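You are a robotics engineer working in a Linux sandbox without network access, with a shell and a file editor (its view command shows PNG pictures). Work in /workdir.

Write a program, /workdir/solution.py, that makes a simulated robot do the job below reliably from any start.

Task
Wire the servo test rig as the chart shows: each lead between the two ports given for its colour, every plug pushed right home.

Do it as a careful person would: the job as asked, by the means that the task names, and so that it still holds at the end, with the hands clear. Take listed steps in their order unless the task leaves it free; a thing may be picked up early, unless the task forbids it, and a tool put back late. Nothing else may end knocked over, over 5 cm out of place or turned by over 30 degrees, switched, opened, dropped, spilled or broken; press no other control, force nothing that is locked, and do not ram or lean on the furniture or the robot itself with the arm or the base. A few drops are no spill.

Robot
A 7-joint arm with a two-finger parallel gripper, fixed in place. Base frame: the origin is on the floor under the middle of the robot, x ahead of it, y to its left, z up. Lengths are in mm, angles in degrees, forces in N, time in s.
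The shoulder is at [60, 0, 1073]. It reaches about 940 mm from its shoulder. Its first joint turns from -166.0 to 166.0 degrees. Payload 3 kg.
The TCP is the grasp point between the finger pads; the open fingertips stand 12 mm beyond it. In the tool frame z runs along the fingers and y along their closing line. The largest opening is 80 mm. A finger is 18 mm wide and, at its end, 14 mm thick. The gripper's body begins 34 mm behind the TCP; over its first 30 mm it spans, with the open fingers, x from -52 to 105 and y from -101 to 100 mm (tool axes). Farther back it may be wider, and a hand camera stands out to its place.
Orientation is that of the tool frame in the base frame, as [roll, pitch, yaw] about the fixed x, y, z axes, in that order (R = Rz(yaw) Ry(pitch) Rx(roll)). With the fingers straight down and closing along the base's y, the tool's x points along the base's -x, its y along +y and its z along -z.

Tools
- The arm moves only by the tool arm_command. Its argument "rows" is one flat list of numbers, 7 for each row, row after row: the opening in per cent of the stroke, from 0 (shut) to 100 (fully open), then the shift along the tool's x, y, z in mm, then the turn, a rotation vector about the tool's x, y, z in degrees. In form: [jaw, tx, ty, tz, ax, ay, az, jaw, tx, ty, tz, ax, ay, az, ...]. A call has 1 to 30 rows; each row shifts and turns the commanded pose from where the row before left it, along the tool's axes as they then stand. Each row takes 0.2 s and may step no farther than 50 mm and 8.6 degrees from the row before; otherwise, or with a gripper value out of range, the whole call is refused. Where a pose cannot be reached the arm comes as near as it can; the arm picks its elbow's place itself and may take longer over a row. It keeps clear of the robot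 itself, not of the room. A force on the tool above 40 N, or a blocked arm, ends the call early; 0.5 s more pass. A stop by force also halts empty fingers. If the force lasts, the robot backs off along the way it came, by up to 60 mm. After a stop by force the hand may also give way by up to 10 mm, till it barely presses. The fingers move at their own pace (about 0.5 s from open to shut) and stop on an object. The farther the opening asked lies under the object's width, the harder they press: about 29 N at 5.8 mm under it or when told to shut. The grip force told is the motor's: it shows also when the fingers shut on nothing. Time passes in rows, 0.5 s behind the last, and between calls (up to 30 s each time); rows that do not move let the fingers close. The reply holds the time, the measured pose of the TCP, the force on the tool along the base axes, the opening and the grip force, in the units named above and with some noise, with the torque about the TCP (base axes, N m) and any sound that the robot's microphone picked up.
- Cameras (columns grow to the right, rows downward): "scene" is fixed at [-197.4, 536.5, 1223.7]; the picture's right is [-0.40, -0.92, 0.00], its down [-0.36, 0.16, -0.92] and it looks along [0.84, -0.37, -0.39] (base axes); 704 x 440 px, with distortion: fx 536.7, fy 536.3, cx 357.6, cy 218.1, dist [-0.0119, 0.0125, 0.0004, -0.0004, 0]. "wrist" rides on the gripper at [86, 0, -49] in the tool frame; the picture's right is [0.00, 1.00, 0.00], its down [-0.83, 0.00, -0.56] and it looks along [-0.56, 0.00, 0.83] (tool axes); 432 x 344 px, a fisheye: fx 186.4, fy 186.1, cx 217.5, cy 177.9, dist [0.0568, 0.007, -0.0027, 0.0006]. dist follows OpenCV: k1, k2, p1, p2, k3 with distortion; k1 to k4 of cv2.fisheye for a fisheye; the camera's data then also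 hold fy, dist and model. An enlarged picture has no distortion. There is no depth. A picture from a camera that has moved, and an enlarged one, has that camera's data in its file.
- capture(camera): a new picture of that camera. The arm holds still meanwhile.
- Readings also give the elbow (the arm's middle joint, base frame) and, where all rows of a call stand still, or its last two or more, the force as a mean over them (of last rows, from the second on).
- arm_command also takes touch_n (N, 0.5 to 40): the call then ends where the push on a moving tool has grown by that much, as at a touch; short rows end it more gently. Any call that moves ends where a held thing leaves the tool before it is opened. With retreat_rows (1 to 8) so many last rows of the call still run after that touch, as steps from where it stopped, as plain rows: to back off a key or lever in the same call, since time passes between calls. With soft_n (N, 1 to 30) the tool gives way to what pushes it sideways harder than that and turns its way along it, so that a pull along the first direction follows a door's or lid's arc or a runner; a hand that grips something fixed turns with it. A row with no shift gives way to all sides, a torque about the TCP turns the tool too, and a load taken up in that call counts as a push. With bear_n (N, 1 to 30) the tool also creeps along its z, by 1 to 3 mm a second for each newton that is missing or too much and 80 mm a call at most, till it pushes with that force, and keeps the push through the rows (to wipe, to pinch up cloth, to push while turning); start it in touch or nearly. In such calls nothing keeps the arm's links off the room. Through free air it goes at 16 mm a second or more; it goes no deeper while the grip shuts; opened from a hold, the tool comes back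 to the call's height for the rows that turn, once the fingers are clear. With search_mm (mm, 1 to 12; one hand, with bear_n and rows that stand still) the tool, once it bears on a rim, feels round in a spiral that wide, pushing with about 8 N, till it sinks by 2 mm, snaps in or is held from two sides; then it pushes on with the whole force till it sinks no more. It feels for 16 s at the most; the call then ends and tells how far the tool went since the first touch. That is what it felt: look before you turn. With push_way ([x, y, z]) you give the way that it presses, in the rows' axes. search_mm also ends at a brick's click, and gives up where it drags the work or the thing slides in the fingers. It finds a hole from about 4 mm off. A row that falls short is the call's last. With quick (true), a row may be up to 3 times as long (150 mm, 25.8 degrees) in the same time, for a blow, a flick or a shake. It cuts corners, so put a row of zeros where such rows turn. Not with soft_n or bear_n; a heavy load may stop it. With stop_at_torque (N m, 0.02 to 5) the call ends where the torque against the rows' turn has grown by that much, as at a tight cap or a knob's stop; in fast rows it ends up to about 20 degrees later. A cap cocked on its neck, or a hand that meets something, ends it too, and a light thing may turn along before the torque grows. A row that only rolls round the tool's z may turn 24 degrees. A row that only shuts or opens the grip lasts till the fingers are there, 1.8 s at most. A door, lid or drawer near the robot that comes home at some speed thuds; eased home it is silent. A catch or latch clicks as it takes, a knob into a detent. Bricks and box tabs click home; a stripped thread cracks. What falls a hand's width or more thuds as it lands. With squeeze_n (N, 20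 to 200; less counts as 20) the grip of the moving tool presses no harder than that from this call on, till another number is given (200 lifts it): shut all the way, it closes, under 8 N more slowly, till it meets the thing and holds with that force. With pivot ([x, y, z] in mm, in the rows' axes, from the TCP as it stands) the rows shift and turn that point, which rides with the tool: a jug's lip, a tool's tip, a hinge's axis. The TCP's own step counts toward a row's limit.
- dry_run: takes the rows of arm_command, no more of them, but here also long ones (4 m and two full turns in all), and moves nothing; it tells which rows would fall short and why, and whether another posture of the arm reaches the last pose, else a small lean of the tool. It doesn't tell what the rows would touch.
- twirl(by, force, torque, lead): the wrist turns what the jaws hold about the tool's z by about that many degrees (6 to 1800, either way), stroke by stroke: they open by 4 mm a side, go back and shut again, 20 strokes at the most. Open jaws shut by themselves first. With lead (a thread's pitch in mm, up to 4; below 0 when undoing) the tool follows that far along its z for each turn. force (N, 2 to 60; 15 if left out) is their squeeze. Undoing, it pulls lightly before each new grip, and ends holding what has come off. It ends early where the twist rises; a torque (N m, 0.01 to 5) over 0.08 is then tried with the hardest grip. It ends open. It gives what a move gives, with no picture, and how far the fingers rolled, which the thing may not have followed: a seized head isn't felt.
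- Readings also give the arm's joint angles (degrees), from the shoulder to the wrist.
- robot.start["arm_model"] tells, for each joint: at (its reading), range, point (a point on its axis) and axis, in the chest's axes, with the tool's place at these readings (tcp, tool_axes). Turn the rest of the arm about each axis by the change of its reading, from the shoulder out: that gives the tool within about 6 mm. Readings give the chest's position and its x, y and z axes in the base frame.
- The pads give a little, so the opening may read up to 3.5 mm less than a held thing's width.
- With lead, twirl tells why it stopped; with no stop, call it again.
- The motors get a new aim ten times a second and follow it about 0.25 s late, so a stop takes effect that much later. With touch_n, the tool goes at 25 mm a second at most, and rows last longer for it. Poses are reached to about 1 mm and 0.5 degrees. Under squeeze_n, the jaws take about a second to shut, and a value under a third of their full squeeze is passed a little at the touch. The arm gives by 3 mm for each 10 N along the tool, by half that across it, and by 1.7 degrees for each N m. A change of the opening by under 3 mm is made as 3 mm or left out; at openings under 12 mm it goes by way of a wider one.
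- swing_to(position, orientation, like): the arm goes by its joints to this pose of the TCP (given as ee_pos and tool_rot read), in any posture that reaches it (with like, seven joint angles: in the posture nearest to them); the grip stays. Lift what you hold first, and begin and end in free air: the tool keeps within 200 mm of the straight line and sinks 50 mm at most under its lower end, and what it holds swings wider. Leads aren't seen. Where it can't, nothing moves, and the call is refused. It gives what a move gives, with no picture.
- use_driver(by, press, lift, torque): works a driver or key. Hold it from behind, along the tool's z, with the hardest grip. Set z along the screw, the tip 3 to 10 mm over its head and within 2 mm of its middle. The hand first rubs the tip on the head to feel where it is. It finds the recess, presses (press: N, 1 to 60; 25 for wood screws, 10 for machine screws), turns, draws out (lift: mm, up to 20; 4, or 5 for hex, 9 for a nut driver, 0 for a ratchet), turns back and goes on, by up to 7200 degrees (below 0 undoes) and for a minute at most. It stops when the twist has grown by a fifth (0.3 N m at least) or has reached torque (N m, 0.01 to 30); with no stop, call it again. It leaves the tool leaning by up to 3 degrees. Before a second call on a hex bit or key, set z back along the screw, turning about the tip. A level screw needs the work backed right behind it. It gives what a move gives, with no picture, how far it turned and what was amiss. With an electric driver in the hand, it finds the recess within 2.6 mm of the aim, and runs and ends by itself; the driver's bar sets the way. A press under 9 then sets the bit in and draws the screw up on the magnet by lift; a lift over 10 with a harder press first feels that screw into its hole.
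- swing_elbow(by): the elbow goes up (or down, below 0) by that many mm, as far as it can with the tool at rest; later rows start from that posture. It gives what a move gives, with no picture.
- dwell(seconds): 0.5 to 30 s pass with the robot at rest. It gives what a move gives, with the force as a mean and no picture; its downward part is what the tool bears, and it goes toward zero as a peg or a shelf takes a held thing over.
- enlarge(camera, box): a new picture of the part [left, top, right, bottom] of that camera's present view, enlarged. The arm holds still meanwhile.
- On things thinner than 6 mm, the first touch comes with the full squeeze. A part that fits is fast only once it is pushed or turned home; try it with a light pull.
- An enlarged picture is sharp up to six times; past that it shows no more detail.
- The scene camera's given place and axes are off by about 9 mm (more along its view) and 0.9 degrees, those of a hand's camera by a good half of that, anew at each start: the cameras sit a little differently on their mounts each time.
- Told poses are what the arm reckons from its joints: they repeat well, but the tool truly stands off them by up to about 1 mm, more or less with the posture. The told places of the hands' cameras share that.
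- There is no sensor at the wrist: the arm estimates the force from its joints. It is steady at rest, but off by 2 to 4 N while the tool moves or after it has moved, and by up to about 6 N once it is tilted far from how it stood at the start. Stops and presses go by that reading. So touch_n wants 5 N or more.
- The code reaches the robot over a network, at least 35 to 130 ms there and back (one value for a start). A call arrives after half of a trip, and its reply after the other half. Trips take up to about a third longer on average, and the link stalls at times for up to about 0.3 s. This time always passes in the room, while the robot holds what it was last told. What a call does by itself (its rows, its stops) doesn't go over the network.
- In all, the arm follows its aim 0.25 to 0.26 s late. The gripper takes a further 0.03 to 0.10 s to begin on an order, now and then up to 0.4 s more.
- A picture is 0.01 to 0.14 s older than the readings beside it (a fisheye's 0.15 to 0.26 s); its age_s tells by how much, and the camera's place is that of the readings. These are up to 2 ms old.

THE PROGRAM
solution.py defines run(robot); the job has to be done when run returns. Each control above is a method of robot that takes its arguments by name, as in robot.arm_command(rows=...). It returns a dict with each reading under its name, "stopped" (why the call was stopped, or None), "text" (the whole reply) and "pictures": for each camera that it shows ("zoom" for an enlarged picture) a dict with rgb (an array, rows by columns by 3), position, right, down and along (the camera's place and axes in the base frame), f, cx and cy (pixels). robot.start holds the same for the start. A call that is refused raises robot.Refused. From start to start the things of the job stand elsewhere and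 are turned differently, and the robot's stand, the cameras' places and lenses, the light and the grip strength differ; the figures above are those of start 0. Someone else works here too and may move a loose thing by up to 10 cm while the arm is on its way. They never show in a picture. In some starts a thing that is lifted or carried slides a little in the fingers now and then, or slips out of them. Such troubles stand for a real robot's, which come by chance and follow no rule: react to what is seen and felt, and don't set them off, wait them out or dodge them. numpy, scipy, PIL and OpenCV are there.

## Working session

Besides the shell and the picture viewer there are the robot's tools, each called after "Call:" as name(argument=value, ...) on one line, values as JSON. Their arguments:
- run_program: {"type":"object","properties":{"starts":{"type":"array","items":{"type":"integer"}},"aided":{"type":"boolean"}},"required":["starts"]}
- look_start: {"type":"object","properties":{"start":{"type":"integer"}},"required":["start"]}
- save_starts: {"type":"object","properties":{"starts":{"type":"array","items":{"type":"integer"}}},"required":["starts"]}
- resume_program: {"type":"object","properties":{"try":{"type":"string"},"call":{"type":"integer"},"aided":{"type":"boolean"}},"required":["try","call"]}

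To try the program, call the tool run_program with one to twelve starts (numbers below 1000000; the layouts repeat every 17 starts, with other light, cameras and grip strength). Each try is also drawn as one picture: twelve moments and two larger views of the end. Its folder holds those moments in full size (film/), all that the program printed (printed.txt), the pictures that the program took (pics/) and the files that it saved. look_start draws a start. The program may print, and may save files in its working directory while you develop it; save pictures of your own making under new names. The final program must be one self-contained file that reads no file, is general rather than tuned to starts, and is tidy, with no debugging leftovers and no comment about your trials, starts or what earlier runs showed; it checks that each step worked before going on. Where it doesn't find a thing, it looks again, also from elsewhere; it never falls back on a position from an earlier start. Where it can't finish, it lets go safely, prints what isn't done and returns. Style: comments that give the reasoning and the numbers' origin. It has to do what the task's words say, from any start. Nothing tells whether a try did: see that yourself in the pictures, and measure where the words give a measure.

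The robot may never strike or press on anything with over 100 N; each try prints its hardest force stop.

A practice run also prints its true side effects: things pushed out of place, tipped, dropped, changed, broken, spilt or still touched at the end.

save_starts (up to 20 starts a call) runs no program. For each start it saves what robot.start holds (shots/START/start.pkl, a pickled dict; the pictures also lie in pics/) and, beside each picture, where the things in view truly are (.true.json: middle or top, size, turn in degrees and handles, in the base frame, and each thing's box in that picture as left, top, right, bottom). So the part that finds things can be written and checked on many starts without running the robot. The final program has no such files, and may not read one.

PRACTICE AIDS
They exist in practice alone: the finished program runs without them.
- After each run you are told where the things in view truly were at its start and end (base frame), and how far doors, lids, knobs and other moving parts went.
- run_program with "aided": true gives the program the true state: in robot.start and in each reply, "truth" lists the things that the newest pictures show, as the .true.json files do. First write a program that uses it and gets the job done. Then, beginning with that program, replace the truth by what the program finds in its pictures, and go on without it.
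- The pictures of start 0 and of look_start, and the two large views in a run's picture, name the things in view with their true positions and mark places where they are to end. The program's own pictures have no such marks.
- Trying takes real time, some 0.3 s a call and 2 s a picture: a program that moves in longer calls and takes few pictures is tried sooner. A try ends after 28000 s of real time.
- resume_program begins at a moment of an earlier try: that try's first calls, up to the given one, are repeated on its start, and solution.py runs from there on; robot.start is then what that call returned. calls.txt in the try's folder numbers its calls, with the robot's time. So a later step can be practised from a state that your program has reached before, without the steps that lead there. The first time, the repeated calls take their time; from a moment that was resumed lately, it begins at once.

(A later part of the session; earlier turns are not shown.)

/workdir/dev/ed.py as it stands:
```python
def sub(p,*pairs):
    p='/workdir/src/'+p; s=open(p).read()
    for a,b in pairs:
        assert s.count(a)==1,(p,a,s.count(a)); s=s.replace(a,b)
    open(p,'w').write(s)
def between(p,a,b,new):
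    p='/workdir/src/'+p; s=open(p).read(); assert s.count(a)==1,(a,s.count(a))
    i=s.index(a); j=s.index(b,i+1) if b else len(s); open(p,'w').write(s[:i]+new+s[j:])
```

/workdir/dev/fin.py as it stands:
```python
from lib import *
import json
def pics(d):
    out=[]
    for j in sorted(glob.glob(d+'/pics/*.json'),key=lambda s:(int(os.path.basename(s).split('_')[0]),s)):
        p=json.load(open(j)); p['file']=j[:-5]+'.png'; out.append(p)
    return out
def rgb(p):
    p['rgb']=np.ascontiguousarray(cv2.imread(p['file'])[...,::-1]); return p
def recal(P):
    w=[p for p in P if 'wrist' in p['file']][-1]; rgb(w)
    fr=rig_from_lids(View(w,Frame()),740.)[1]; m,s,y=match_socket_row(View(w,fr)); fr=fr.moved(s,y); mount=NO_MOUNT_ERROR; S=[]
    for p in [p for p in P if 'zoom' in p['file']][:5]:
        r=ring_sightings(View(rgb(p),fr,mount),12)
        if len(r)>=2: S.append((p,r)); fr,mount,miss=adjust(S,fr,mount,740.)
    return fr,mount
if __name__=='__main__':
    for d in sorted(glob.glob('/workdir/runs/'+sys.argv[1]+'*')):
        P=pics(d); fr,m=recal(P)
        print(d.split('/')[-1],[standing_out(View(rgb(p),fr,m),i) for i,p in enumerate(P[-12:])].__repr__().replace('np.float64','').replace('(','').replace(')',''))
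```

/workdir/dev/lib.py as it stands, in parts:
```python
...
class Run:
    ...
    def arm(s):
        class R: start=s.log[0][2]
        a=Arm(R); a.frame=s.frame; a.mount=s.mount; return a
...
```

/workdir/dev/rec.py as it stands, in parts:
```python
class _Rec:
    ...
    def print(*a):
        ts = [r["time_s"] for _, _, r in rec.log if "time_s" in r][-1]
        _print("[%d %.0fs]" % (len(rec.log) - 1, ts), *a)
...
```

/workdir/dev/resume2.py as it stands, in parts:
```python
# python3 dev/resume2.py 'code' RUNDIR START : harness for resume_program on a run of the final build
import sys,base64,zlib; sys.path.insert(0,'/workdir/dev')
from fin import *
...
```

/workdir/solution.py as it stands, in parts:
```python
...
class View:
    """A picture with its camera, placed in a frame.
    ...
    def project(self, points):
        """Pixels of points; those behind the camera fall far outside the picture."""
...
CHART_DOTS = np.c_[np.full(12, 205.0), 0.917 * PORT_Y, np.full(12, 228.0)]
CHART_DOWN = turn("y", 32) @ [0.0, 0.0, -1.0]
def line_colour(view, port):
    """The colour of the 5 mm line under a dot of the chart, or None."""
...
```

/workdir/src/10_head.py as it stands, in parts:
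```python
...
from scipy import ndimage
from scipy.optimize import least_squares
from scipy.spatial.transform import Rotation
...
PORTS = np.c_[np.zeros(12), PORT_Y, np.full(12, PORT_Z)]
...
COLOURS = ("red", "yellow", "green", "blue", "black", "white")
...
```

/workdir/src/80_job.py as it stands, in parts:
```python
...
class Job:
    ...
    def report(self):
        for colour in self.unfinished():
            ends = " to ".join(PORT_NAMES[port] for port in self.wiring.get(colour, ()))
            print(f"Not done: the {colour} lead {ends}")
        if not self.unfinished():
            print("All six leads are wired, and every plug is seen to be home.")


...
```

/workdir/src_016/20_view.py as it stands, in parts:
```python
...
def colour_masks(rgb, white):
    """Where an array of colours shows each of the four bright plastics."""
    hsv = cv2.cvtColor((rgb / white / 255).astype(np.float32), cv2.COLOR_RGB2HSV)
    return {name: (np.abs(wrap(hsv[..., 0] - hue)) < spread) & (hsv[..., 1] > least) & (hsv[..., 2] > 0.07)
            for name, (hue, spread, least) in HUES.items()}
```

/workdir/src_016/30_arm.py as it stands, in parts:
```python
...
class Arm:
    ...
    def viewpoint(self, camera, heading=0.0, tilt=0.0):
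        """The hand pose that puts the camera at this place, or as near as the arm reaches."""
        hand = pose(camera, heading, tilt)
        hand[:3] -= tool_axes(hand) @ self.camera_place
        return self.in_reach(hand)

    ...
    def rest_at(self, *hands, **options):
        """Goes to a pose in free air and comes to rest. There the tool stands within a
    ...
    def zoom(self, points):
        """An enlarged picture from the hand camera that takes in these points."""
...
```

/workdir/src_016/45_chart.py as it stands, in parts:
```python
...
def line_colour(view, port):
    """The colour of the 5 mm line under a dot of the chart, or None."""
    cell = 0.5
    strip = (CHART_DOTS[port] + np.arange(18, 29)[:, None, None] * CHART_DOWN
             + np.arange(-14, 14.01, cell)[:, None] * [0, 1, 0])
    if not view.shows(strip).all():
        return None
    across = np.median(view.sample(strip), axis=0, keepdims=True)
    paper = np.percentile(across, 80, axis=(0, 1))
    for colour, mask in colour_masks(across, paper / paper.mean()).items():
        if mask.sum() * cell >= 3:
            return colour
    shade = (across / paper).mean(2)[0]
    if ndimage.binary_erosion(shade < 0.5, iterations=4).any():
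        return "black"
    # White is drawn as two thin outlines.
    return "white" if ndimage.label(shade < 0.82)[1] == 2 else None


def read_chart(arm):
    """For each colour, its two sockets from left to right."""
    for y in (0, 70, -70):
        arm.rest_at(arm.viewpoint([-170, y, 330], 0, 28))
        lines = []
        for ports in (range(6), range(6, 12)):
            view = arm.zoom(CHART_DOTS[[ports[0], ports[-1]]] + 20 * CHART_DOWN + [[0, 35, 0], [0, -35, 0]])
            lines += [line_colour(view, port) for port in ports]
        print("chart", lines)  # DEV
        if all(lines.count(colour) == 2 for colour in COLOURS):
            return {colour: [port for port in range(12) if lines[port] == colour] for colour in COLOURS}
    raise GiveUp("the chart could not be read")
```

Call:
run_program(starts=[114,115,116,117,118,2000,2001,2002,2003,2004,2005,2015])

```text
start 114: the program ran to its end; ended at 934 s after 381 calls; force stops 0; side effects: none; picture: runs/022_start114/film.png
truly, at the start (base frame, mm): green test lead middle [339.0, 423.0, 742.0]; green test plug middle [435.0, 515.0, 746.0], turned -56.0 degrees; green test plug middle [461.0, 476.0, 746.0], turned -56.0 degrees; red test lead middle [503.0, 293.0, 742.0]; red test plug middle [565.0, 407.0, 746.0], turned -39.0 degrees; red test plug middle [601.0, 379.0, 746.0], turned -39.0 degrees; yellow test lead middle [503.0, 192.0, 742.0]; yellow test plug middle [589.0, 294.0, 746.0], turned -50.0 degrees; yellow test plug middle [618.0, 258.0, 746.0], turned -50.0 degrees; black test lead middle [605.0, 112.0, 743.0]; black test plug middle [680.0, 224.0, 746.0], turned -43.0 degrees; black test plug middle [707.0, 185.0, 746.0], turned -41.0 degrees;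 white test lead middle [610.0, 47.0, 743.0]; white test plug middle [718.0, 116.0, 746.0], turned -68.0 degrees; white test plug middle [743.0, 81.0, 746.0], turned -66.0 degrees; blue test lead middle [714.0, 38.0, 742.0]
truly, at the end (base frame, mm): green test lead middle [730.0, 93.0, 762.0]; green test plug middle [793.0, 212.0, 783.0], turned -45.0 degrees; green test plug middle [845.0, 159.0, 783.0], turned -45.0 degrees; red test lead middle [498.0, 343.0, 758.0]; red test plug middle [605.0, 399.0, 783.0], turned -45.0 degrees; red test plug middle [543.0, 462.0, 783.0], turned -45.0 degrees; yellow test lead middle [734.0, 105.0, 765.0]; yellow test plug middle [745.0, 259.0, 783.0], turned -45.0 degrees; yellow test plug middle [896.0, 109.0, 783.0], turned -45.0 degrees; black test lead middle [539.0, 318.0, 766.0]; black test plug middle [707.0, 298.0, 783.0], turned 134.0 degrees; black test plug middle [516.0, 489.0, 783.0], turned 135.0 degrees; white test lead middle [558.0, 269.0, 756.0]; white test plug middle [632.0, 372.0, 783.0], turned -45.0 degrees; white test plug middle [683.0, 322.0, 783.0], turned -45.0 degrees; blue test lead middle [832.0, 119.0, 763.0]
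All six leads are wired, and every plug is seen to be home.

start 115: the program ran to its end; ended at 1057 s after 460 calls; force stops 0; side effects: none; picture: runs/022_start115/film.png
truly, at the start (base frame, mm): green test lead middle [330.0, 161.0, 742.0]; green test plug middle [456.0, 117.0, 746.0], turned -119.0 degrees; green test plug middle [434.0, 77.0, 746.0], turned -119.0 degrees; red test lead middle [409.0, 33.0, 744.0]; red test plug middle [537.0, 72.0, 746.0], turned -79.0 degrees; red test plug middle [533.0, 46.0, 746.0], turned -76.0 degrees; yellow test lead middle [452.0, -7.0, 742.0]; yellow test plug middle [584.0, 1.0, 746.0], turned -97.0 degrees; yellow test plug middle [580.0, -43.0, 746.0], turned -94.0 degrees; black test lead middle [380.0, -241.0, 743.0]; black test plug middle [502.0, -185.0, 746.0], turned -73.0 degrees; black test plug middle [506.0, -229.0, 746.0], turned -75.0 degrees; white test lead middle [432.0, -301.0, 744.0]; white test plug middle [562.0, -286.0, 746.0], turned -91.0 degrees; white test plug middle [564.0, -332.0, 746.0], turned -93.0 degrees; blue test lead middle [331.0, -437.0, 742.0]
truly, at the end (base frame, mm): green test lead middle [482.0, -297.0, 760.0]; green test plug middle [610.0, -261.0, 783.0], turned -90.0 degrees; green test plug middle [610.0, -335.0, 783.0], turned -90.0 degrees; red test lead middle [494.0, 57.0, 758.0]; red test plug middle [611.0, 4.0, 783.0], turned -90.0 degrees; red test plug middle [610.0, 93.0, 783.0], turned -90.0 degrees; yellow test lead middle [498.0, -291.0, 762.0]; yellow test plug middle [610.0, -407.0, 783.0], turned -90.0 degrees; yellow test plug middle [610.0, -193.0, 783.0], turned 90.0 degrees; black test lead middle [505.0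, -1.0, 766.0]; black test plug middle [610.0, 131.0, 783.0], turned 2.0 degrees; black test plug middle [610.0, -139.0, 783.0], turned -90.0 degrees; white test lead middle [491.0, -83.0, 757.0]; white test plug middle [610.0, -105.0, 783.0], turned -90.0 degrees; white test plug middle [610.0, -34.0, 783.0], turned -90.0 degrees; blue test lead middle [488.0, -299.0, 762.0]
528 s: a red plug is laid down for a better grip.
871 s: a black plug is laid down for a better grip.
All six leads are wired, and every plug is seen to be home.

start 116: the program ran to its end; ended at 890 s after 353 calls; force stops 0; side effects: none; picture: runs/022_start116/film.png
truly, at the start (base frame, mm): green test lead middle [267.0, 391.0, 744.0]; green test plug middle [297.0, 521.0, 746.0], turned -21.0 degrees; green test plug middle [337.0, 504.0, 746.0], turned -23.0 degrees; red test lead middle [280.0, 370.0, 743.0]; red test plug middle [385.0, 445.0, 746.0], turned -65.0 degrees; red test plug middle [402.0, 415.0, 746.0], turned -58.0 degrees; yellow test lead middle [452.0, 320.0, 742.0]; yellow test plug middle [511.0, 440.0, 746.0], turned -36.0 degrees; yellow test plug middle [548.0, 413.0, 746.0], turned -36.0 degrees; black test lead middle [466.0, 230.0, 742.0]; black test plug middle [558.0, 323.0, 746.0], turned -55.0 degrees; black test plug middle [584.0, 285.0, 746.0], turned -55.0 degrees; white test lead middle [575.0, 204.0, 742.0]; white test plug middle [679.0, 287.0, 746.0], turned -61.0 degrees; white test plug middle [701.0, 247.0, 746.0], turned -61.0 degrees; blue test lead middle [664.0, 91.0, 742.0]
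truly, at the end (base frame, mm): green test lead middle [622.0, 210.0, 761.0]; green test plug middle [739.0, 265.0, 783.0], turned -45.0 degrees; green test plug middle [687.0, 318.0, 783.0], turned -45.0 degrees; red test lead middle [379.0, 449.0, 764.0]; red test plug middle [437.0, 568.0, 783.0], turned -45.0 degrees; red test plug middle [500.0, 505.0, 783.0], turned -37.0 degrees; yellow test lead middle [632.0, 206.0, 759.0]; yellow test plug middle [639.0, 366.0, 783.0], turned -45.0 degrees; yellow test plug middle [790.0, 215.0, 783.0], turned -45.0 degrees; black test lead middle [433.0, 428.0, 761.0]; black test plug middle [601.0, 404.0, 783.0], turned -45.0 degrees; black test plug middle [410.0, 595.0, 783.0], turned 135.0 degrees; white test lead middle [460.0, 376.0, 755.0]; white test plug middle [577.0, 428.0, 783.0], turned -45.0 degrees; white test plug middle [526.0, 478.0, 783.0], turned -45.0 degrees; blue test lead middle [637.0, 213.0, 759.0]
All six leads are wired, and every plug is seen to be home.

start 117: the program ran to its end; ended at 881 s after 355 calls; force stops 0; side effects: none; picture: runs/022_start117/film.png
truly, at the start (base frame, mm): green test lead middle [239.0, 517.0, 742.0]; green test plug middle [330.0, 614.0, 746.0], turned -53.0 degrees; green test plug middle [358.0, 578.0, 746.0], turned -53.0 degrees; red test lead middle [367.0, 356.0, 744.0]; red test plug middle [357.0, 486.0, 746.0], turned -6.0 degrees; red test plug middle [403.0, 481.0, 746.0], turned -6.0 degrees; yellow test lead middle [392.0, 325.0, 744.0]; yellow test plug middle [470.0, 435.0, 746.0], turned -43.0 degrees; yellow test plug middle [501.0, 401.0, 746.0], turned -45.0 degrees; black test lead middle [480.0, 282.0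, 742.0]; black test plug middle [560.0, 385.0, 746.0], turned -48.0 degrees; black test plug middle [591.0, 351.0, 746.0], turned -48.0 degrees; white test lead middle [505.0, 219.0, 742.0]; white test plug middle [602.0, 310.0, 746.0], turned -57.0 degrees; white test plug middle [628.0, 271.0, 746.0], turned -57.0 degrees; blue test lead middle [594.0, 72.0, 742.0]
truly, at the end (base frame, mm): green test lead middle [591.0, 234.0, 757.0]; green test plug middle [652.0, 353.0, 783.0], turned -45.0 degrees; green test plug middle [704.0, 301.0, 783.0], turned -45.0 degrees; red test lead middle [352.0, 490.0, 764.0]; red test plug middle [464.0, 541.0, 783.0], turned -45.0 degrees; red test plug middle [401.0, 603.0, 783.0], turned -45.0 degrees; yellow test lead middle [596.0, 244.0, 763.0]; yellow test plug middle [755.0, 250.0, 783.0], turned 135.0 degrees; yellow test plug middle [604.0, 401.0, 783.0], turned 135.0 degrees; black test lead middle [400.0, 461.0, 765.0]; black test plug middle [565.0, 440.0, 783.0], turned 134.0 degrees; black test plug middle [374.0, 630.0, 783.0], turned -45.0 degrees; white test lead middle [438.0, 396.0, 758.0]; white test plug middle [541.0, 464.0, 783.0], turned -45.0 degrees; white test plug middle [491.0, 514.0, 783.0], turned -45.0 degrees; blue test lead middle [592.0, 240.0, 760.0]
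All six leads are wired, and every plug is seen to be home.

start 118: the program ran to its end; ended at 944 s after 413 calls; force stops 0; side effects: none; picture: runs/022_start118/film.png
truly, at the start (base frame, mm): green test lead middle [221.0, 365.0, 742.0]; green test plug middle [295.0, 475.0, 746.0], turned -44.0 degrees; green test plug middle [328.0, 443.0, 746.0], turned -44.0 degrees; red test lead middle [336.0, 192.0, 741.0]; red test plug middle [412.0, 297.0, 746.0], turned -47.0 degrees; red test plug middle [444.0, 265.0, 746.0], turned -47.0 degrees; yellow test lead middle [353.0, 445.0, 743.0]; yellow test plug middle [465.0, 516.0, 746.0], turned -72.0 degrees; yellow test plug middle [480.0, 472.0, 746.0], turned -72.0 degrees; black test lead middle [454.0, 276.0, 742.0]; black test plug middle [536.0, 377.0, 746.0], turned -49.0 degrees; black test plug middle [566.0, 342.0, 746.0], turned -49.0 degrees; white test lead middle [521.0, 234.0, 742.0]; white test plug middle [628.0, 312.0, 746.0], turned -64.0 degrees; white test plug middle [648.0, 271.0, 746.0], turned -64.0 degrees; blue test lead middle [544.0, 51.0, 742.0]
truly, at the end (base frame, mm): green test lead middle [624.0, 199.0, 762.0]; green test plug middle [687.0, 318.0, 783.0], turned -45.0 degrees; green test plug middle [739.0, 265.0, 783.0], turned -45.0 degrees; red test lead middle [378.0, 466.0, 764.0]; red test plug middle [437.0, 568.0, 783.0], turned -45.0 degrees; red test plug middle [500.0, 505.0, 783.0], turned -45.0 degrees; yellow test lead middle [642.0, 208.0, 769.0]; yellow test plug middle [790.0, 215.0, 783.0], turned -36.0 degrees; yellow test plug middle [639.0, 366.0, 783.0], turned -45.0 degrees; black test lead middle [429.0,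 426.0, 765.0]; black test plug middle [410.0, 595.0, 783.0], turned -45.0 degrees; black test plug middle [601.0, 404.0, 783.0], turned -45.0 degrees; white test lead middle [466.0, 359.0, 756.0]; white test plug middle [526.0, 478.0, 783.0], turned -45.0 degrees; white test plug middle [577.0, 428.0, 783.0], turned -45.0 degrees; blue test lead middle [631.0, 204.0, 756.0]
623 s: a red plug is laid down for a better grip.
All six leads are wired, and every plug is seen to be home.

start 2000: the program ran to its end; ended at 943 s after 390 calls; force stops 1, the hardest at 40 N; side effects: none; picture: runs/022_start2000/film.png
truly, at the start (base frame, mm): green test lead middle [303.0, -210.0, 742.0]; green test plug middle [395.0, -305.0, 746.0], turned -146.0 degrees; green test plug middle [359.0, -330.0, 746.0], turned -144.0 degrees; red test lead middle [208.0, -297.0, 742.0]; red test plug middle [330.0, -330.0, 746.0], turned -124.0 degrees; red test plug middle [302.0, -400.0, 746.0], turned -127.0 degrees; yellow test lead middle [267.0, -374.0, 743.0]; yellow test plug middle [368.0, -458.0, 746.0], turned -140.0 degrees; yellow test plug middle [337.0, -489.0, 746.0], turned -140.0 degrees; black test lead middle [78.0, -536.0, 742.0]; black test plug middle [199.0, -585.0, 746.0], turned -122.0 degrees; black test plug middle [175.0, -624.0, 746.0], turned -122.0 degrees; white test lead middle [-24.0, -544.0, 742.0]; white test plug middle [76.0, -632.0, 746.0], turned -141.0 degrees; white test plug middle [40.0, -661.0, 746.0], turned -141.0 degrees; blue test lead middle [-17.0, -688.0, 742.0]
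truly, at the end (base frame, mm): green test lead middle [70.0, -614.0, 761.0]; green test plug middle [176.0, -687.0, 783.0], turned -135.0 degrees; green test plug middle [124.0, -739.0, 783.0], turned -135.0 degrees; red test lead middle [314.0, -373.0, 764.0]; red test plug middle [427.0, -437.0, 783.0], turned -135.0 degrees; red test plug middle [364.0, -500.0, 783.0], turned -29.0 degrees; yellow test lead middle [76.0, -641.0, 761.0]; yellow test plug middle [73.0, -790.0, 783.0], turned -135.0 degrees; yellow test plug middle [224.0, -639.0, 783.0], turned -135.0 degrees; black test lead middle [285.0, -437.0, 761.0]; black test plug middle [263.0, -600.0, 783.0], turned 45.0 degrees; black test plug middle [454.0, -410.0, 783.0], turned -135.0 degrees; white test lead middle [233.0, -459.0, 758.0]; white test plug middle [287.0, -577.0, 783.0], turned -135.0 degrees; white test plug middle [337.0, -526.0, 783.0], turned -135.0 degrees; blue test lead middle [74.0, -623.0, 763.0]
All six leads are wired, and every plug is seen to be home.

start 2001: the program ran to its end; ended at 896 s after 364 calls; force stops 0; side effects: none; picture: runs/022_start2001/film.png
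truly, at the start (base frame, mm): green test lead middle [339.0, 423.0, 742.0]; green test plug middle [435.0, 515.0, 746.0], turned -56.0 degrees; green test plug middle [461.0, 476.0, 746.0], turned -56.0 degrees; red test lead middle [503.0, 293.0, 742.0]; red test plug middle [565.0, 407.0, 746.0], turned -39.0 degrees; red test plug middle [601.0, 379.0, 746.0], turned -39.0 degrees; yellow test lead middle [503.0, 192.0, 742.0]; yellow test plug middle [589.0, 294.0, 746.0], turned -50.0 degrees; yellow test plug middle [618.0, 258.0, 746.0], turned -50.0 degrees; black test lead middle [605.0, 112.0, 743.0]; black test plug middle [680.0, 224.0, 746.0], turned -43.0 degrees; black test plug middle [707.0, 185.0, 746.0], turned -41.0 degrees; white test lead middle [610.0, 47.0, 743.0]; white test plug middle [718.0, 116.0, 746.0], turned -68.0 degrees; white test plug middle [743.0, 81.0, 746.0], turned -66.0 degrees; blue test lead middle [714.0, 38.0, 742.0]
truly, at the end (base frame, mm): green test lead middle [733.0, 99.0, 761.0]; green test plug middle [845.0, 159.0, 783.0], turned -45.0 degrees; green test plug middle [793.0, 212.0, 783.0], turned -45.0 degrees; red test lead middle [486.0, 345.0, 757.0]; red test plug middle [543.0, 462.0, 783.0], turned -45.0 degrees; red test plug middle [606.0, 399.0, 783.0], turned -45.0 degrees; yellow test lead middle [737.0, 101.0, 764.0]; yellow test plug middle [745.0, 260.0, 783.0], turned -45.0 degrees; yellow test plug middle [896.0, 109.0, 783.0], turned -45.0 degrees; black test lead middle [538.0, 320.0, 765.0]; black test plug middle [707.0, 298.0, 783.0], turned -45.0 degrees; black test plug middle [516.0, 489.0, 783.0], turned 135.0 degrees; white test lead middle [568.0, 268.0, 754.0]; white test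 plug middle [683.0, 322.0, 783.0], turned -45.0 degrees; white test plug middle [633.0, 372.0, 783.0], turned -44.0 degrees; blue test lead middle [831.0, 119.0, 763.0]
All six leads are wired, and every plug is seen to be home.

start 2002: the program ran to its end; ended at 976 s after 395 calls; force stops 0; side effects: none; picture: runs/022_start2002/film.png
truly, at the start (base frame, mm): green test lead middle [330.0, 161.0, 742.0]; green test plug middle [456.0, 117.0, 746.0], turned -119.0 degrees; green test plug middle [434.0, 77.0, 746.0], turned -119.0 degrees; red test lead middle [409.0, 33.0, 744.0]; red test plug middle [536.0, 72.0, 746.0], turned -79.0 degrees; red test plug middle [533.0, 46.0, 746.0], turned -76.0 degrees; yellow test lead middle [452.0, -7.0, 742.0]; yellow test plug middle [584.0, 1.0, 746.0], turned -97.0 degrees; yellow test plug middle [580.0, -43.0, 746.0], turned -94.0 degrees; black test lead middle [380.0, -241.0, 743.0]; black test plug middle [502.0, -185.0, 746.0], turned -73.0 degrees; black test plug middle [506.0, -229.0, 746.0], turned -74.0 degrees; white test lead middle [432.0, -301.0, 744.0]; white test plug middle [563.0, -286.0, 746.0], turned -91.0 degrees; white test plug middle [564.0, -332.0, 746.0], turned -93.0 degrees; blue test lead middle [331.0, -437.0, 742.0]
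truly, at the end (base frame, mm): green test lead middle [482.0, -298.0, 760.0]; green test plug middle [611.0, -261.0, 783.0], turned -90.0 degrees; green test plug middle [611.0, -335.0, 783.0], turned -90.0 degrees; red test lead middle [486.0, 44.0, 759.0]; red test plug middle [610.0, 93.0, 783.0], turned -90.0 degrees; red test plug middle [610.0, 4.0, 783.0], turned -90.0 degrees; yellow test lead middle [498.0, -293.0, 761.0]; yellow test plug middle [611.0, -407.0, 783.0], turned -90.0 degrees; yellow test plug middle [611.0, -193.0, 783.0], turned 90.0 degrees; black test lead middle [506.0, -3.0, 770.0]; black test plug middle [611.0, -139.0, 783.0], turned -90.0 degrees; black test plug middle [610.0, 131.0, 783.0], turned 90.0 degrees; white test lead middle [484.0, -71.0, 757.0]; white test plug middle [610.0, -34.0, 783.0], turned -90.0 degrees; white test plug middle [610.0, -105.0, 783.0], turned -90.0 degrees; blue test lead middle [488.0, -302.0, 762.0]
All six leads are wired, and every plug is seen to be home.

start 2003: the program ran to its end; ended at 864 s after 355 calls; force stops 0; side effects: none; picture: runs/022_start2003/film.png
truly, at the start (base frame, mm): green test lead middle [267.0, 391.0, 744.0]; green test plug middle [297.0, 521.0, 746.0], turned -21.0 degrees; green test plug middle [337.0, 504.0, 746.0], turned -23.0 degrees; red test lead middle [280.0, 370.0, 743.0]; red test plug middle [385.0, 445.0, 746.0], turned -65.0 degrees; red test plug middle [402.0, 415.0, 746.0], turned -58.0 degrees; yellow test lead middle [452.0, 320.0, 742.0]; yellow test plug middle [511.0, 440.0, 746.0], turned -36.0 degrees; yellow test plug middle [548.0, 413.0, 746.0], turned -36.0 degrees; black test lead middle [466.0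, 230.0, 742.0]; black test plug middle [558.0, 323.0, 746.0], turned -55.0 degrees; black test plug middle [584.0, 285.0, 746.0], turned -55.0 degrees; white test lead middle [575.0, 204.0, 742.0]; white test plug middle [679.0, 287.0, 746.0], turned -61.0 degrees; white test plug middle [701.0, 247.0, 746.0], turned -61.0 degrees; blue test lead middle [664.0, 91.0, 742.0]
truly, at the end (base frame, mm): green test lead middle [633.0, 201.0, 764.0]; green test plug middle [739.0, 266.0, 783.0], turned -45.0 degrees; green test plug middle [687.0, 318.0, 783.0], turned -45.0 degrees; red test lead middle [385.0, 444.0, 762.0]; red test plug middle [437.0, 568.0, 783.0], turned -45.0 degrees; red test plug middle [500.0, 505.0, 783.0], turned -54.0 degrees; yellow test lead middle [633.0, 206.0, 759.0]; yellow test plug middle [639.0, 366.0, 783.0], turned -45.0 degrees; yellow test plug middle [790.0, 215.0, 783.0], turned -45.0 degrees; black test lead middle [432.0, 424.0, 776.0]; black test plug middle [601.0, 404.0, 783.0], turned -45.0 degrees; black test plug middle [410.0, 595.0, 783.0], turned 135.0 degrees; white test lead middle [457.0, 371.0, 756.0]; white test plug middle [526.0, 478.0, 783.0], turned -45.0 degrees; white test plug middle [577.0, 428.0, 783.0], turned -45.0 degrees; blue test lead middle [636.0, 212.0, 761.0]
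All six leads are wired, and every plug is seen to be home.

start 2004: the program ran to its end; ended at 905 s after 357 calls; force stops 0; side effects: none; picture: runs/022_start2004/film.png
truly, at the start (base frame, mm): green test lead middle [239.0, 517.0, 742.0]; green test plug middle [330.0, 614.0, 746.0], turned -53.0 degrees; green test plug middle [358.0, 578.0, 746.0], turned -53.0 degrees; red test lead middle [367.0, 356.0, 744.0]; red test plug middle [357.0, 486.0, 746.0], turned -6.0 degrees; red test plug middle [403.0, 481.0, 746.0], turned -6.0 degrees; yellow test lead middle [392.0, 325.0, 744.0]; yellow test plug middle [470.0, 435.0, 746.0], turned -43.0 degrees; yellow test plug middle [501.0, 401.0, 746.0], turned -45.0 degrees; black test lead middle [480.0, 282.0, 742.0]; black test plug middle [560.0, 385.0, 746.0], turned -48.0 degrees; black test plug middle [591.0, 351.0, 746.0], turned -48.0 degrees; white test lead middle [505.0, 219.0, 742.0]; white test plug middle [602.0, 310.0, 746.0], turned -57.0 degrees; white test plug middle [628.0, 271.0, 746.0], turned -57.0 degrees; blue test lead middle [594.0, 72.0, 742.0]
truly, at the end (base frame, mm): green test lead middle [590.0, 236.0, 756.0]; green test plug middle [652.0, 353.0, 783.0], turned -45.0 degrees; green test plug middle [704.0, 301.0, 783.0], turned -45.0 degrees; red test lead middle [339.0, 497.0, 768.0]; red test plug middle [464.0, 541.0, 783.0], turned -45.0 degrees; red test plug middle [401.0, 603.0, 783.0], turned 134.0 degrees; yellow test lead middle [606.0, 256.0, 767.0]; yellow test plug middle [604.0, 401.0, 783.0], turned 135.0 degrees; yellow test plug middle [755.0, 250.0, 783.0], turned 135.0 degrees; black test lead middle [400.0,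 458.0, 782.0]; black test plug middle [565.0, 439.0, 783.0], turned 135.0 degrees; black test plug middle [374.0, 630.0, 783.0], turned -45.0 degrees; white test lead middle [432.0, 400.0, 759.0]; white test plug middle [541.0, 464.0, 783.0], turned -45.0 degrees; white test plug middle [491.0, 514.0, 783.0], turned -45.0 degrees; blue test lead middle [596.0, 247.0, 767.0]
All six leads are wired, and every plug is seen to be home.

start 2005: the program ran to its end; ended at 27 s after 24 calls; force stops 0; side effects: none; picture: runs/022_start2005/film.png
truly, at the start (base frame, mm): green test lead middle [221.0, 365.0, 742.0]; green test plug middle [295.0, 475.0, 746.0], turned -44.0 degrees; green test plug middle [328.0, 443.0, 746.0], turned -44.0 degrees; red test lead middle [336.0, 192.0, 741.0]; red test plug middle [412.0, 297.0, 746.0], turned -47.0 degrees; red test plug middle [444.0, 265.0, 746.0], turned -47.0 degrees; yellow test lead middle [353.0, 445.0, 743.0]; yellow test plug middle [465.0, 516.0, 746.0], turned -72.0 degrees; yellow test plug middle [480.0, 472.0, 746.0], turned -72.0 degrees; black test lead middle [454.0, 276.0, 742.0]; black test plug middle [536.0, 377.0, 746.0], turned -49.0 degrees; black test plug middle [566.0, 342.0, 746.0], turned -49.0 degrees; white test lead middle [521.0, 233.0, 742.0]; white test plug middle [628.0, 312.0, 746.0], turned -64.0 degrees; white test plug middle [648.0, 271.0, 746.0], turned -64.0 degrees; blue test lead middle [544.0, 51.0, 742.0]
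truly, at the end (base frame, mm): green test lead middle [221.0, 365.0, 742.0]; green test plug middle [295.0, 475.0, 746.0], turned -44.0 degrees; green test plug middle [328.0, 443.0, 746.0], turned -44.0 degrees; red test lead middle [336.0, 192.0, 741.0]; red test plug middle [412.0, 297.0, 746.0], turned -47.0 degrees; red test plug middle [444.0, 265.0, 746.0], turned -47.0 degrees; yellow test lead middle [353.0, 445.0, 743.0]; yellow test plug middle [465.0, 516.0, 746.0], turned -72.0 degrees; yellow test plug middle [480.0, 472.0, 746.0], turned -72.0 degrees; black test lead middle [454.0, 276.0, 742.0]; black test plug middle [536.0, 377.0, 746.0], turned -49.0 degrees; black test plug middle [566.0, 342.0, 746.0], turned -49.0 degrees; white test lead middle [521.0, 233.0, 742.0]; white test plug middle [628.0, 312.0, 746.0], turned -64.0 degrees; white test plug middle [648.0, 271.0, 746.0], turned -64.0 degrees; blue test lead middle [544.0, 51.0, 742.0]
Stopped: the chart could not be read
Not done: the red lead 
Not done: the yellow lead 
Not done: the green lead 
Not done: the blue lead 
Not done: the black lead 
Not done: the white lead

start 2015: the program ran to its end; ended at 1007 s after 414 calls; force stops 0; side effects: none; picture: runs/022_start2015/film.png
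truly, at the start (base frame, mm): green test lead middle [460.0, 113.0, 742.0]; green test plug middle [554.0, 207.0, 746.0], turned -55.0 degrees; green test plug middle [580.0, 170.0, 746.0], turned -55.0 degrees; red test lead middle [346.0, 4.0, 743.0]; red test plug middle [478.0, 28.0, 746.0], turned -88.0 degrees; red test plug middle [470.0, -13.0, 746.0], turned -85.0 degrees; yellow test lead middle [387.0, -60.0, 743.0]; yellow test plug middle [519.0, -68.0, 746.0], turned -99.0 degrees; yellow test plug middle [511.0, -113.0, 746.0], turned -106.0 degrees; black test lead middle [437.0, -146.0, 742.0]; black test plug middle [565.0, -172.0, 746.0], turned -112.0 degrees; black test plug middle [548.0, -215.0, 746.0], turned -112.0 degrees; white test lead middle [341.0, -294.0, 742.0]; white test plug middle [460.0, -234.0, 746.0], turned -73.0 degrees; white test plug middle [473.0, -278.0, 746.0], turned -73.0 degrees; blue test lead middle [434.0, -332.0, 742.0]
truly, at the end (base frame, mm): green test lead middle [489.0, -302.0, 758.0]; green test plug middle [610.0, -335.0, 783.0], turned -90.0 degrees; green test plug middle [610.0, -261.0, 783.0], turned -90.0 degrees; red test lead middle [486.0, 53.0, 758.0]; red test plug middle [610.0, 93.0, 783.0], turned -90.0 degrees; red test plug middle [610.0, 4.0, 783.0], turned -90.0 degrees; yellow test lead middle [493.0, -307.0, 761.0]; yellow test plug middle [610.0, -193.0, 783.0], turned -90.0 degrees; yellow test plug middle [610.0, -407.0, 783.0], turned -90.0 degrees; black test lead middle [509.0, 1.0, 772.0]; black test plug middle [610.0, -139.0, 783.0], turned -90.0 degrees; black test plug middle [610.0, 131.0, 783.0], turned 90.0 degrees; white test lead middle [483.0, -71.0, 758.0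]; white test plug middle [610.0, -34.0, 783.0], turned -90.0 degrees; white test plug middle [610.0, -105.0, 783.0], turned -90.0 degrees; blue test lead middle [490.0, -308.0, 758.0]
822 s: a yellow plug was not lifted.
All six leads are wired, and every plug is seen to be home.
```

```bash
cd /workdir; md5sum solution.py; cp solution.py final_022.py; ls runs/022_start2005/pics/*.png | tr '\n' ' '; cd dev; python3 - <<'EOF'
from fin import *
P=pics('/workdir/runs/022_start2005'); fr,m=recal(P); print(fr.origin,fr.yaw,m)
Z=P[-6:]; ims=[]
for k,p in enumerate(Z):
    v=View(rgb(p),fr,m); ports=range(6) if k%2==0 else range(6,12)
    print([line_colour(v,q) for q in ports])
    im=np.ascontiguousarray(v.rgb[...,::-1])
    for q in ports:
        c=CHART_DOTS[q]+np.array([18,18,28,28])[:,None]*CHART_DOWN+np.array([-14,14,14,-14])[:,None]*[0,1,0]
        cv2.polylines(im,[v.project(c).round().astype(np.int32)],True,(255,0,255),1)
    ims.append(cv2.resize(im,(640,int(640*im.shape[0]/im.shape[1]))))
h=max(i.shape[0] for i in ims); ims=[np.pad(i,((0,h-i.shape[0]),(0,0),(0,0))) for i in ims]
cv2.imwrite('/workdir/v/a.png',np.vstack([np.hstack(ims[i:i+2]) for i in (0,2,4)]))
EOF
```

```text
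21c5581697be44df6b8c7175dc2cc67a  solution.py
runs/022_start2005/pics/000_scene.png runs/022_start2005/pics/000_wrist.png runs/022_start2005/pics/002_wrist.png runs/022_start2005/pics/003_scene.png runs/022_start2005/pics/005_wrist.png runs/022_start2005/pics/008_zoom.png runs/022_start2005/pics/010_zoom.png runs/022_start2005/pics/013_zoom.png runs/022_start2005/pics/015_zoom.png runs/022_start2005/pics/018_zoom.png runs/022_start2005/pics/020_zoom.png runs/022_start2005/pics/021_zoom.png runs/022_start2005/pics/023_zoom.png runs/022_start2005/pics/024_zoom.png runs/022_start2005/pics/027_zoom.png runs/022_start2005/pics/028_zoom.png [607.6 411.4 738.8] 44.923558137461825 [-1.3 -1.2 -3.1 -0.5 -0.6  0.  -0.2]
['black', 'red', 'red', None, 'white', 'black']
['yellow', 'blue', 'green', 'green', 'blue', 'yellow']
['black', 'red', 'red', None, 'white', 'black']
['yellow', 'blue', 'green', 'green', 'blue', 'yellow']
['black', 'red', 'red', None, 'white', 'black']
['yellow', 'blue', 'green', 'green', 'blue', 'yellow']
```

View /workdir/v/a.png

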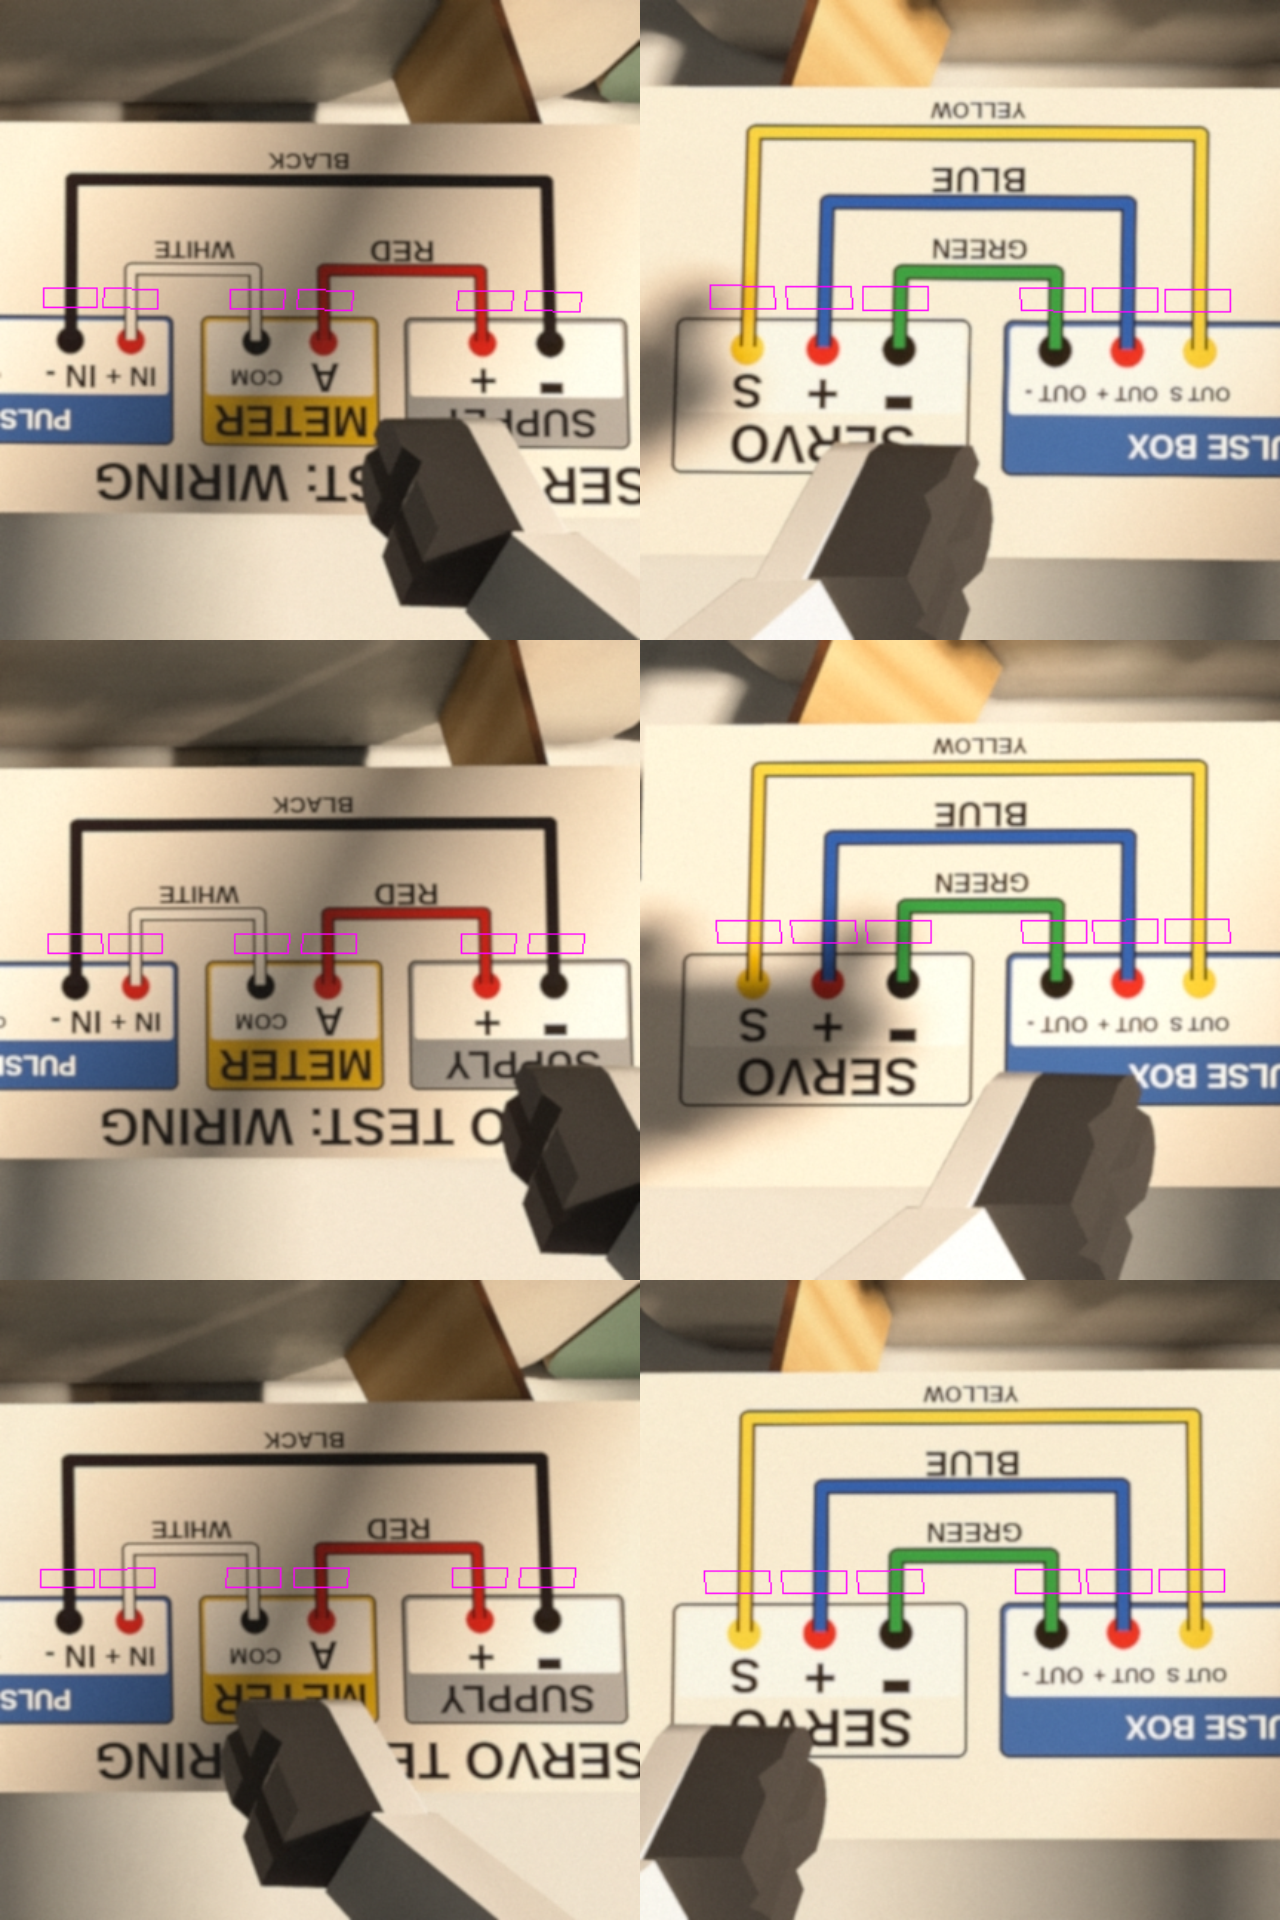

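View /workdir/runs/022_start114/film.png

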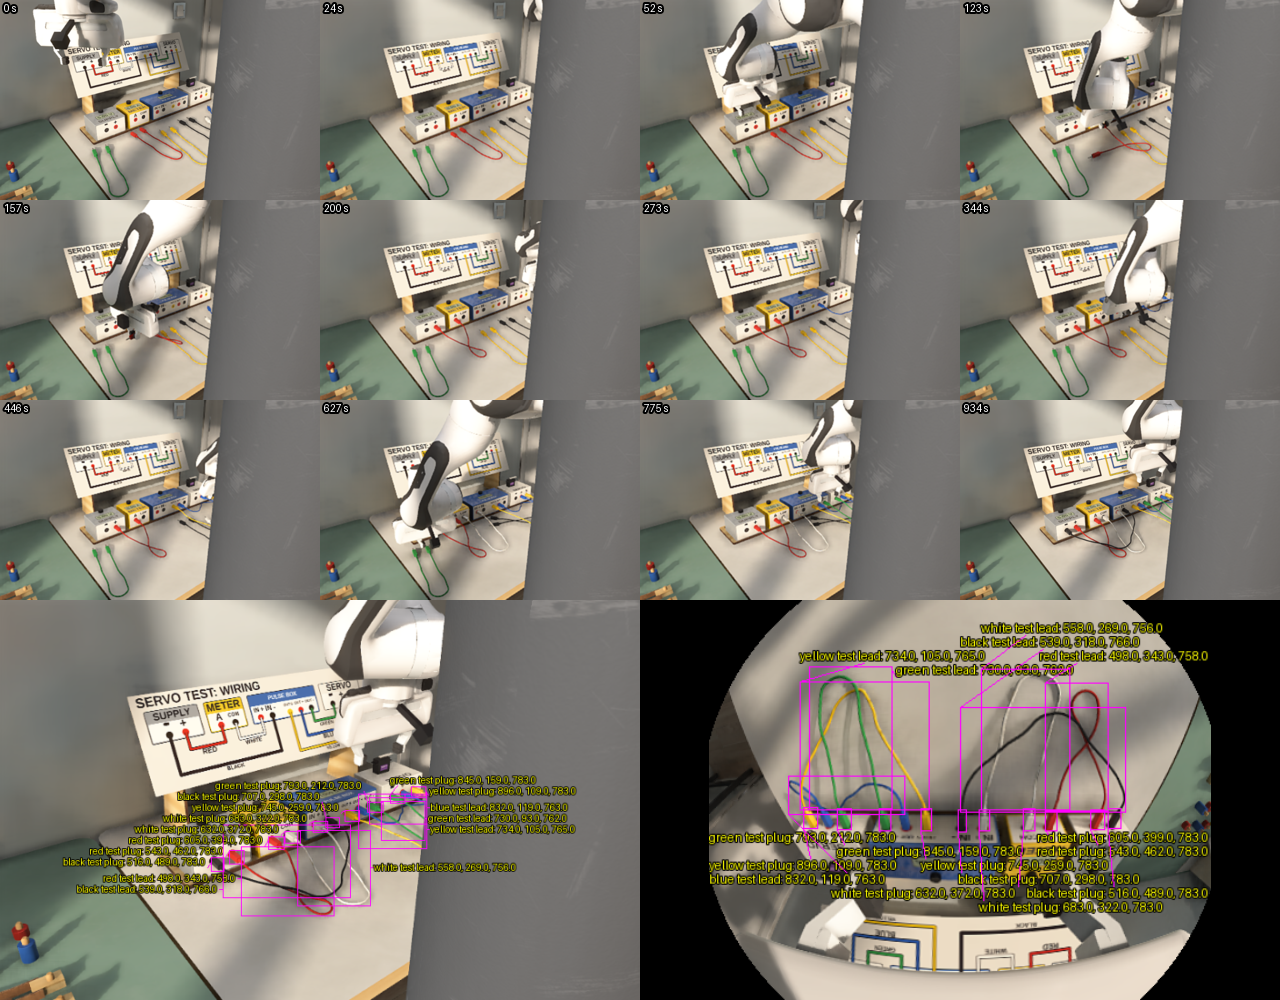

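```bash
cd /workdir && cat > /tmp/e.py <<'EOF'
import sys; sys.path.insert(0,'/workdir/dev')
from ed import *
sub('10_head.py',("from scipy.optimize import least_squares","from scipy.optimize import least_squares, linear_sum_assignment"))
between('45_chart.py','    paper = np.percentile','    if ndimage.binary_erosion','''    # Closing over 9.5 mm wipes out the line and leaves the paper, with its light and shade.
    tint = across / (cv2.morphologyEx(across, cv2.MORPH_CLOSE, np.ones((1, 19))) + 1.0)
    for colour, mask in colour_masks(255 * tint, 1.0).items():
        if mask.sum() * cell >= 3:
            return colour
    shade = tint.mean(2)[0]
''')
between('45_chart.py','    for y in (0, 70, -70):','    raise GiveUp','''    votes = np.zeros((len(PORTS), len(COLOURS)))
    for look, y in enumerate((0, 70, -70, 140, -140)):
        arm.rest_at(arm.viewpoint([-170, y, 330], 0, 28))
        for ports in (range(6), range(6, 12)):
            view = arm.zoom(CHART_DOTS[[ports[0], ports[-1]]] + 20 * CHART_DOWN + [[0, 35, 0], [0, -35, 0]])
            for port in ports:
                colour = line_colour(view, port)
                if colour:
                    votes[port, COLOURS.index(colour)] += 1
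        # Each colour has two ends. So if a second look leaves one lead in doubt, it gets the sockets left over.
        lines = linear_sum_assignment(np.repeat(votes, 2, axis=1), maximize=True)[1] // 2
        doubtful = {line for line, count in zip(lines, votes) if count[line] <= count.sum() / 2}
        print("chart", lines, doubtful)  # DEV
        if len(doubtful) <= min(look, 1):
            return {colour: np.flatnonzero(lines == i).tolist() for i, colour in enumerate(COLOURS)}
''')
sub('80_job.py',("""            print(f"Not done: the {colour} lead {ends}")""","""            print(f"Not done: the {colour} lead ({ends or 'sockets unknown'}).")"""))
EOF
python3 /tmp/e.py; sh fin.sh; cat > dev/tchart.py <<'EOF'
from fin import *
import collections
T=['black','red','red','white','white','black','yellow','blue','green','green','blue','yellow']
V=[]
for d in sorted(glob.glob('/workdir/runs/01[567]_*')+glob.glob('/workdir/runs/022_*')):
    P=pics(d); fr,m=recal(P); Z=[p for p in P if 'zoom' in p['file']][5:(11 if '2005' in d else 7)]
    V+=[(d[-13:],k%2,View(rgb(p),fr,m)) for k,p in enumerate(Z)]
pickle.dump([(n,k,v.picture,v.place,v.axes,v.focal) for n,k,v in V],open('/tmp/chart.pkl','wb'))
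rng=np.random.default_rng(0)
def shade(im):
    f=cv2.resize(rng.standard_normal((9,9)).astype(np.float32),im.shape[1::-1],interpolation=cv2.INTER_CUBIC)
    s=cv2.GaussianBlur((f>0).astype(np.float32),(0,0),rng.uniform(3,10))[...,None]
    return im*(s*[1.15,1.08,.98]+(1-s)*[.5,.52,.56])
for name,f,rep in (('plain',lambda i:i,1),('shade',shade,3),('blur',lambda i:cv2.GaussianBlur(i,(0,0),1.3),1),('dark',lambda i:i*.4+rng.normal(0,4,i.shape),1),('bright',lambda i:i*1.5,1)):
    C=collections.Counter(); n=0
    for nm,k,v in V:
        for _ in range(rep):
            v.rgb=np.clip(f(v.picture['rgb'].astype(np.float32)),0,255).astype(np.uint8)
            for q in range(6*k,6*k+6):
                c=line_colour(v,q); n+=1
                if c!=T[q]: C[T[q],c]+=1
    print(name,n,dict(C))
EOF
cd dev && python3 tchart.py
```

```text
plain 600 {}
shade 1800 {('white', None): 14}
blur 600 {('white', None): 3}
dark 600 {}
bright 600 {}
```

Call:
save_starts(starts=[3000,3001,3002,3003,3004,3005,3006,3007,3008,3009,3010,3011,3012,3013,3014,3015,3016,3017,3018,3019])

```text
shots/3000: start.pkl, pics/000_scene.true.json, pics/000_wrist.true.json
shots/3001: start.pkl, pics/000_scene.true.json, pics/000_wrist.true.json
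shots/3002: start.pkl, pics/000_scene.true.json, pics/000_wrist.true.json
shots/3003: start.pkl, pics/000_scene.true.json, pics/000_wrist.true.json
shots/3004: start.pkl, pics/000_scene.true.json, pics/000_wrist.true.json
shots/3005: start.pkl, pics/000_scene.true.json, pics/000_wrist.true.json
shots/3006: start.pkl, pics/000_scene.true.json, pics/000_wrist.true.json
shots/3007: start.pkl, pics/000_scene.true.json, pics/000_wrist.true.json
shots/3008: start.pkl, pics/000_scene.true.json, pics/000_wrist.true.json
shots/3009: start.pkl, pics/000_scene.true.json, pics/000_wrist.true.json
shots/3010: start.pkl, pics/000_scene.true.json, pics/000_wrist.true.json
shots/3011: start.pkl, pics/000_scene.true.json, pics/000_wrist.true.json
shots/3012: start.pkl, pics/000_scene.true.json, pics/000_wrist.true.json
shots/3013: start.pkl, pics/000_scene.true.json, pics/000_wrist.true.json
shots/3014: start.pkl, pics/000_scene.true.json, pics/000_wrist.true.json
shots/3015: start.pkl, pics/000_scene.true.json, pics/000_wrist.true.json
shots/3016: start.pkl, pics/000_scene.true.json, pics/000_wrist.true.json
shots/3017: start.pkl, pics/000_scene.true.json, pics/000_wrist.true.json
shots/3018: start.pkl, pics/000_scene.true.json, pics/000_wrist.true.json
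shots/3019: start.pkl, pics/000_scene.true.json, pics/000_wrist.true.json
```

Call:
save_starts(starts=[3020,3021,3022,3023,3024,3025,3026,3027,3028,3029,3030,3031,3032,3033,3034,3035,3036,3037,3038,3039])

```text
shots/3020: start.pkl, pics/000_scene.true.json, pics/000_wrist.true.json
shots/3021: start.pkl, pics/000_scene.true.json, pics/000_wrist.true.json
shots/3022: start.pkl, pics/000_scene.true.json, pics/000_wrist.true.json
shots/3023: start.pkl, pics/000_scene.true.json, pics/000_wrist.true.json
shots/3024: start.pkl, pics/000_scene.true.json, pics/000_wrist.true.json
shots/3025: start.pkl, pics/000_scene.true.json, pics/000_wrist.true.json
shots/3026: start.pkl, pics/000_scene.true.json, pics/000_wrist.true.json
shots/3027: start.pkl, pics/000_scene.true.json, pics/000_wrist.true.json
shots/3028: start.pkl, pics/000_scene.true.json, pics/000_wrist.true.json
shots/3029: start.pkl, pics/000_scene.true.json, pics/000_wrist.true.json
shots/3030: start.pkl, pics/000_scene.true.json, pics/000_wrist.true.json
shots/3031: start.pkl, pics/000_scene.true.json, pics/000_wrist.true.json
shots/3032: start.pkl, pics/000_scene.true.json, pics/000_wrist.true.json
shots/3033: start.pkl, pics/000_scene.true.json, pics/000_wrist.true.json
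shots/3034: start.pkl, pics/000_scene.true.json, pics/000_wrist.true.json
shots/3035: start.pkl, pics/000_scene.true.json, pics/000_wrist.true.json
shots/3036: start.pkl, pics/000_scene.true.json, pics/000_wrist.true.json
shots/3037: start.pkl, pics/000_scene.true.json, pics/000_wrist.true.json
shots/3038: start.pkl, pics/000_scene.true.json, pics/000_wrist.true.json
shots/3039: start.pkl, pics/000_scene.true.json, pics/000_wrist.true.json
```

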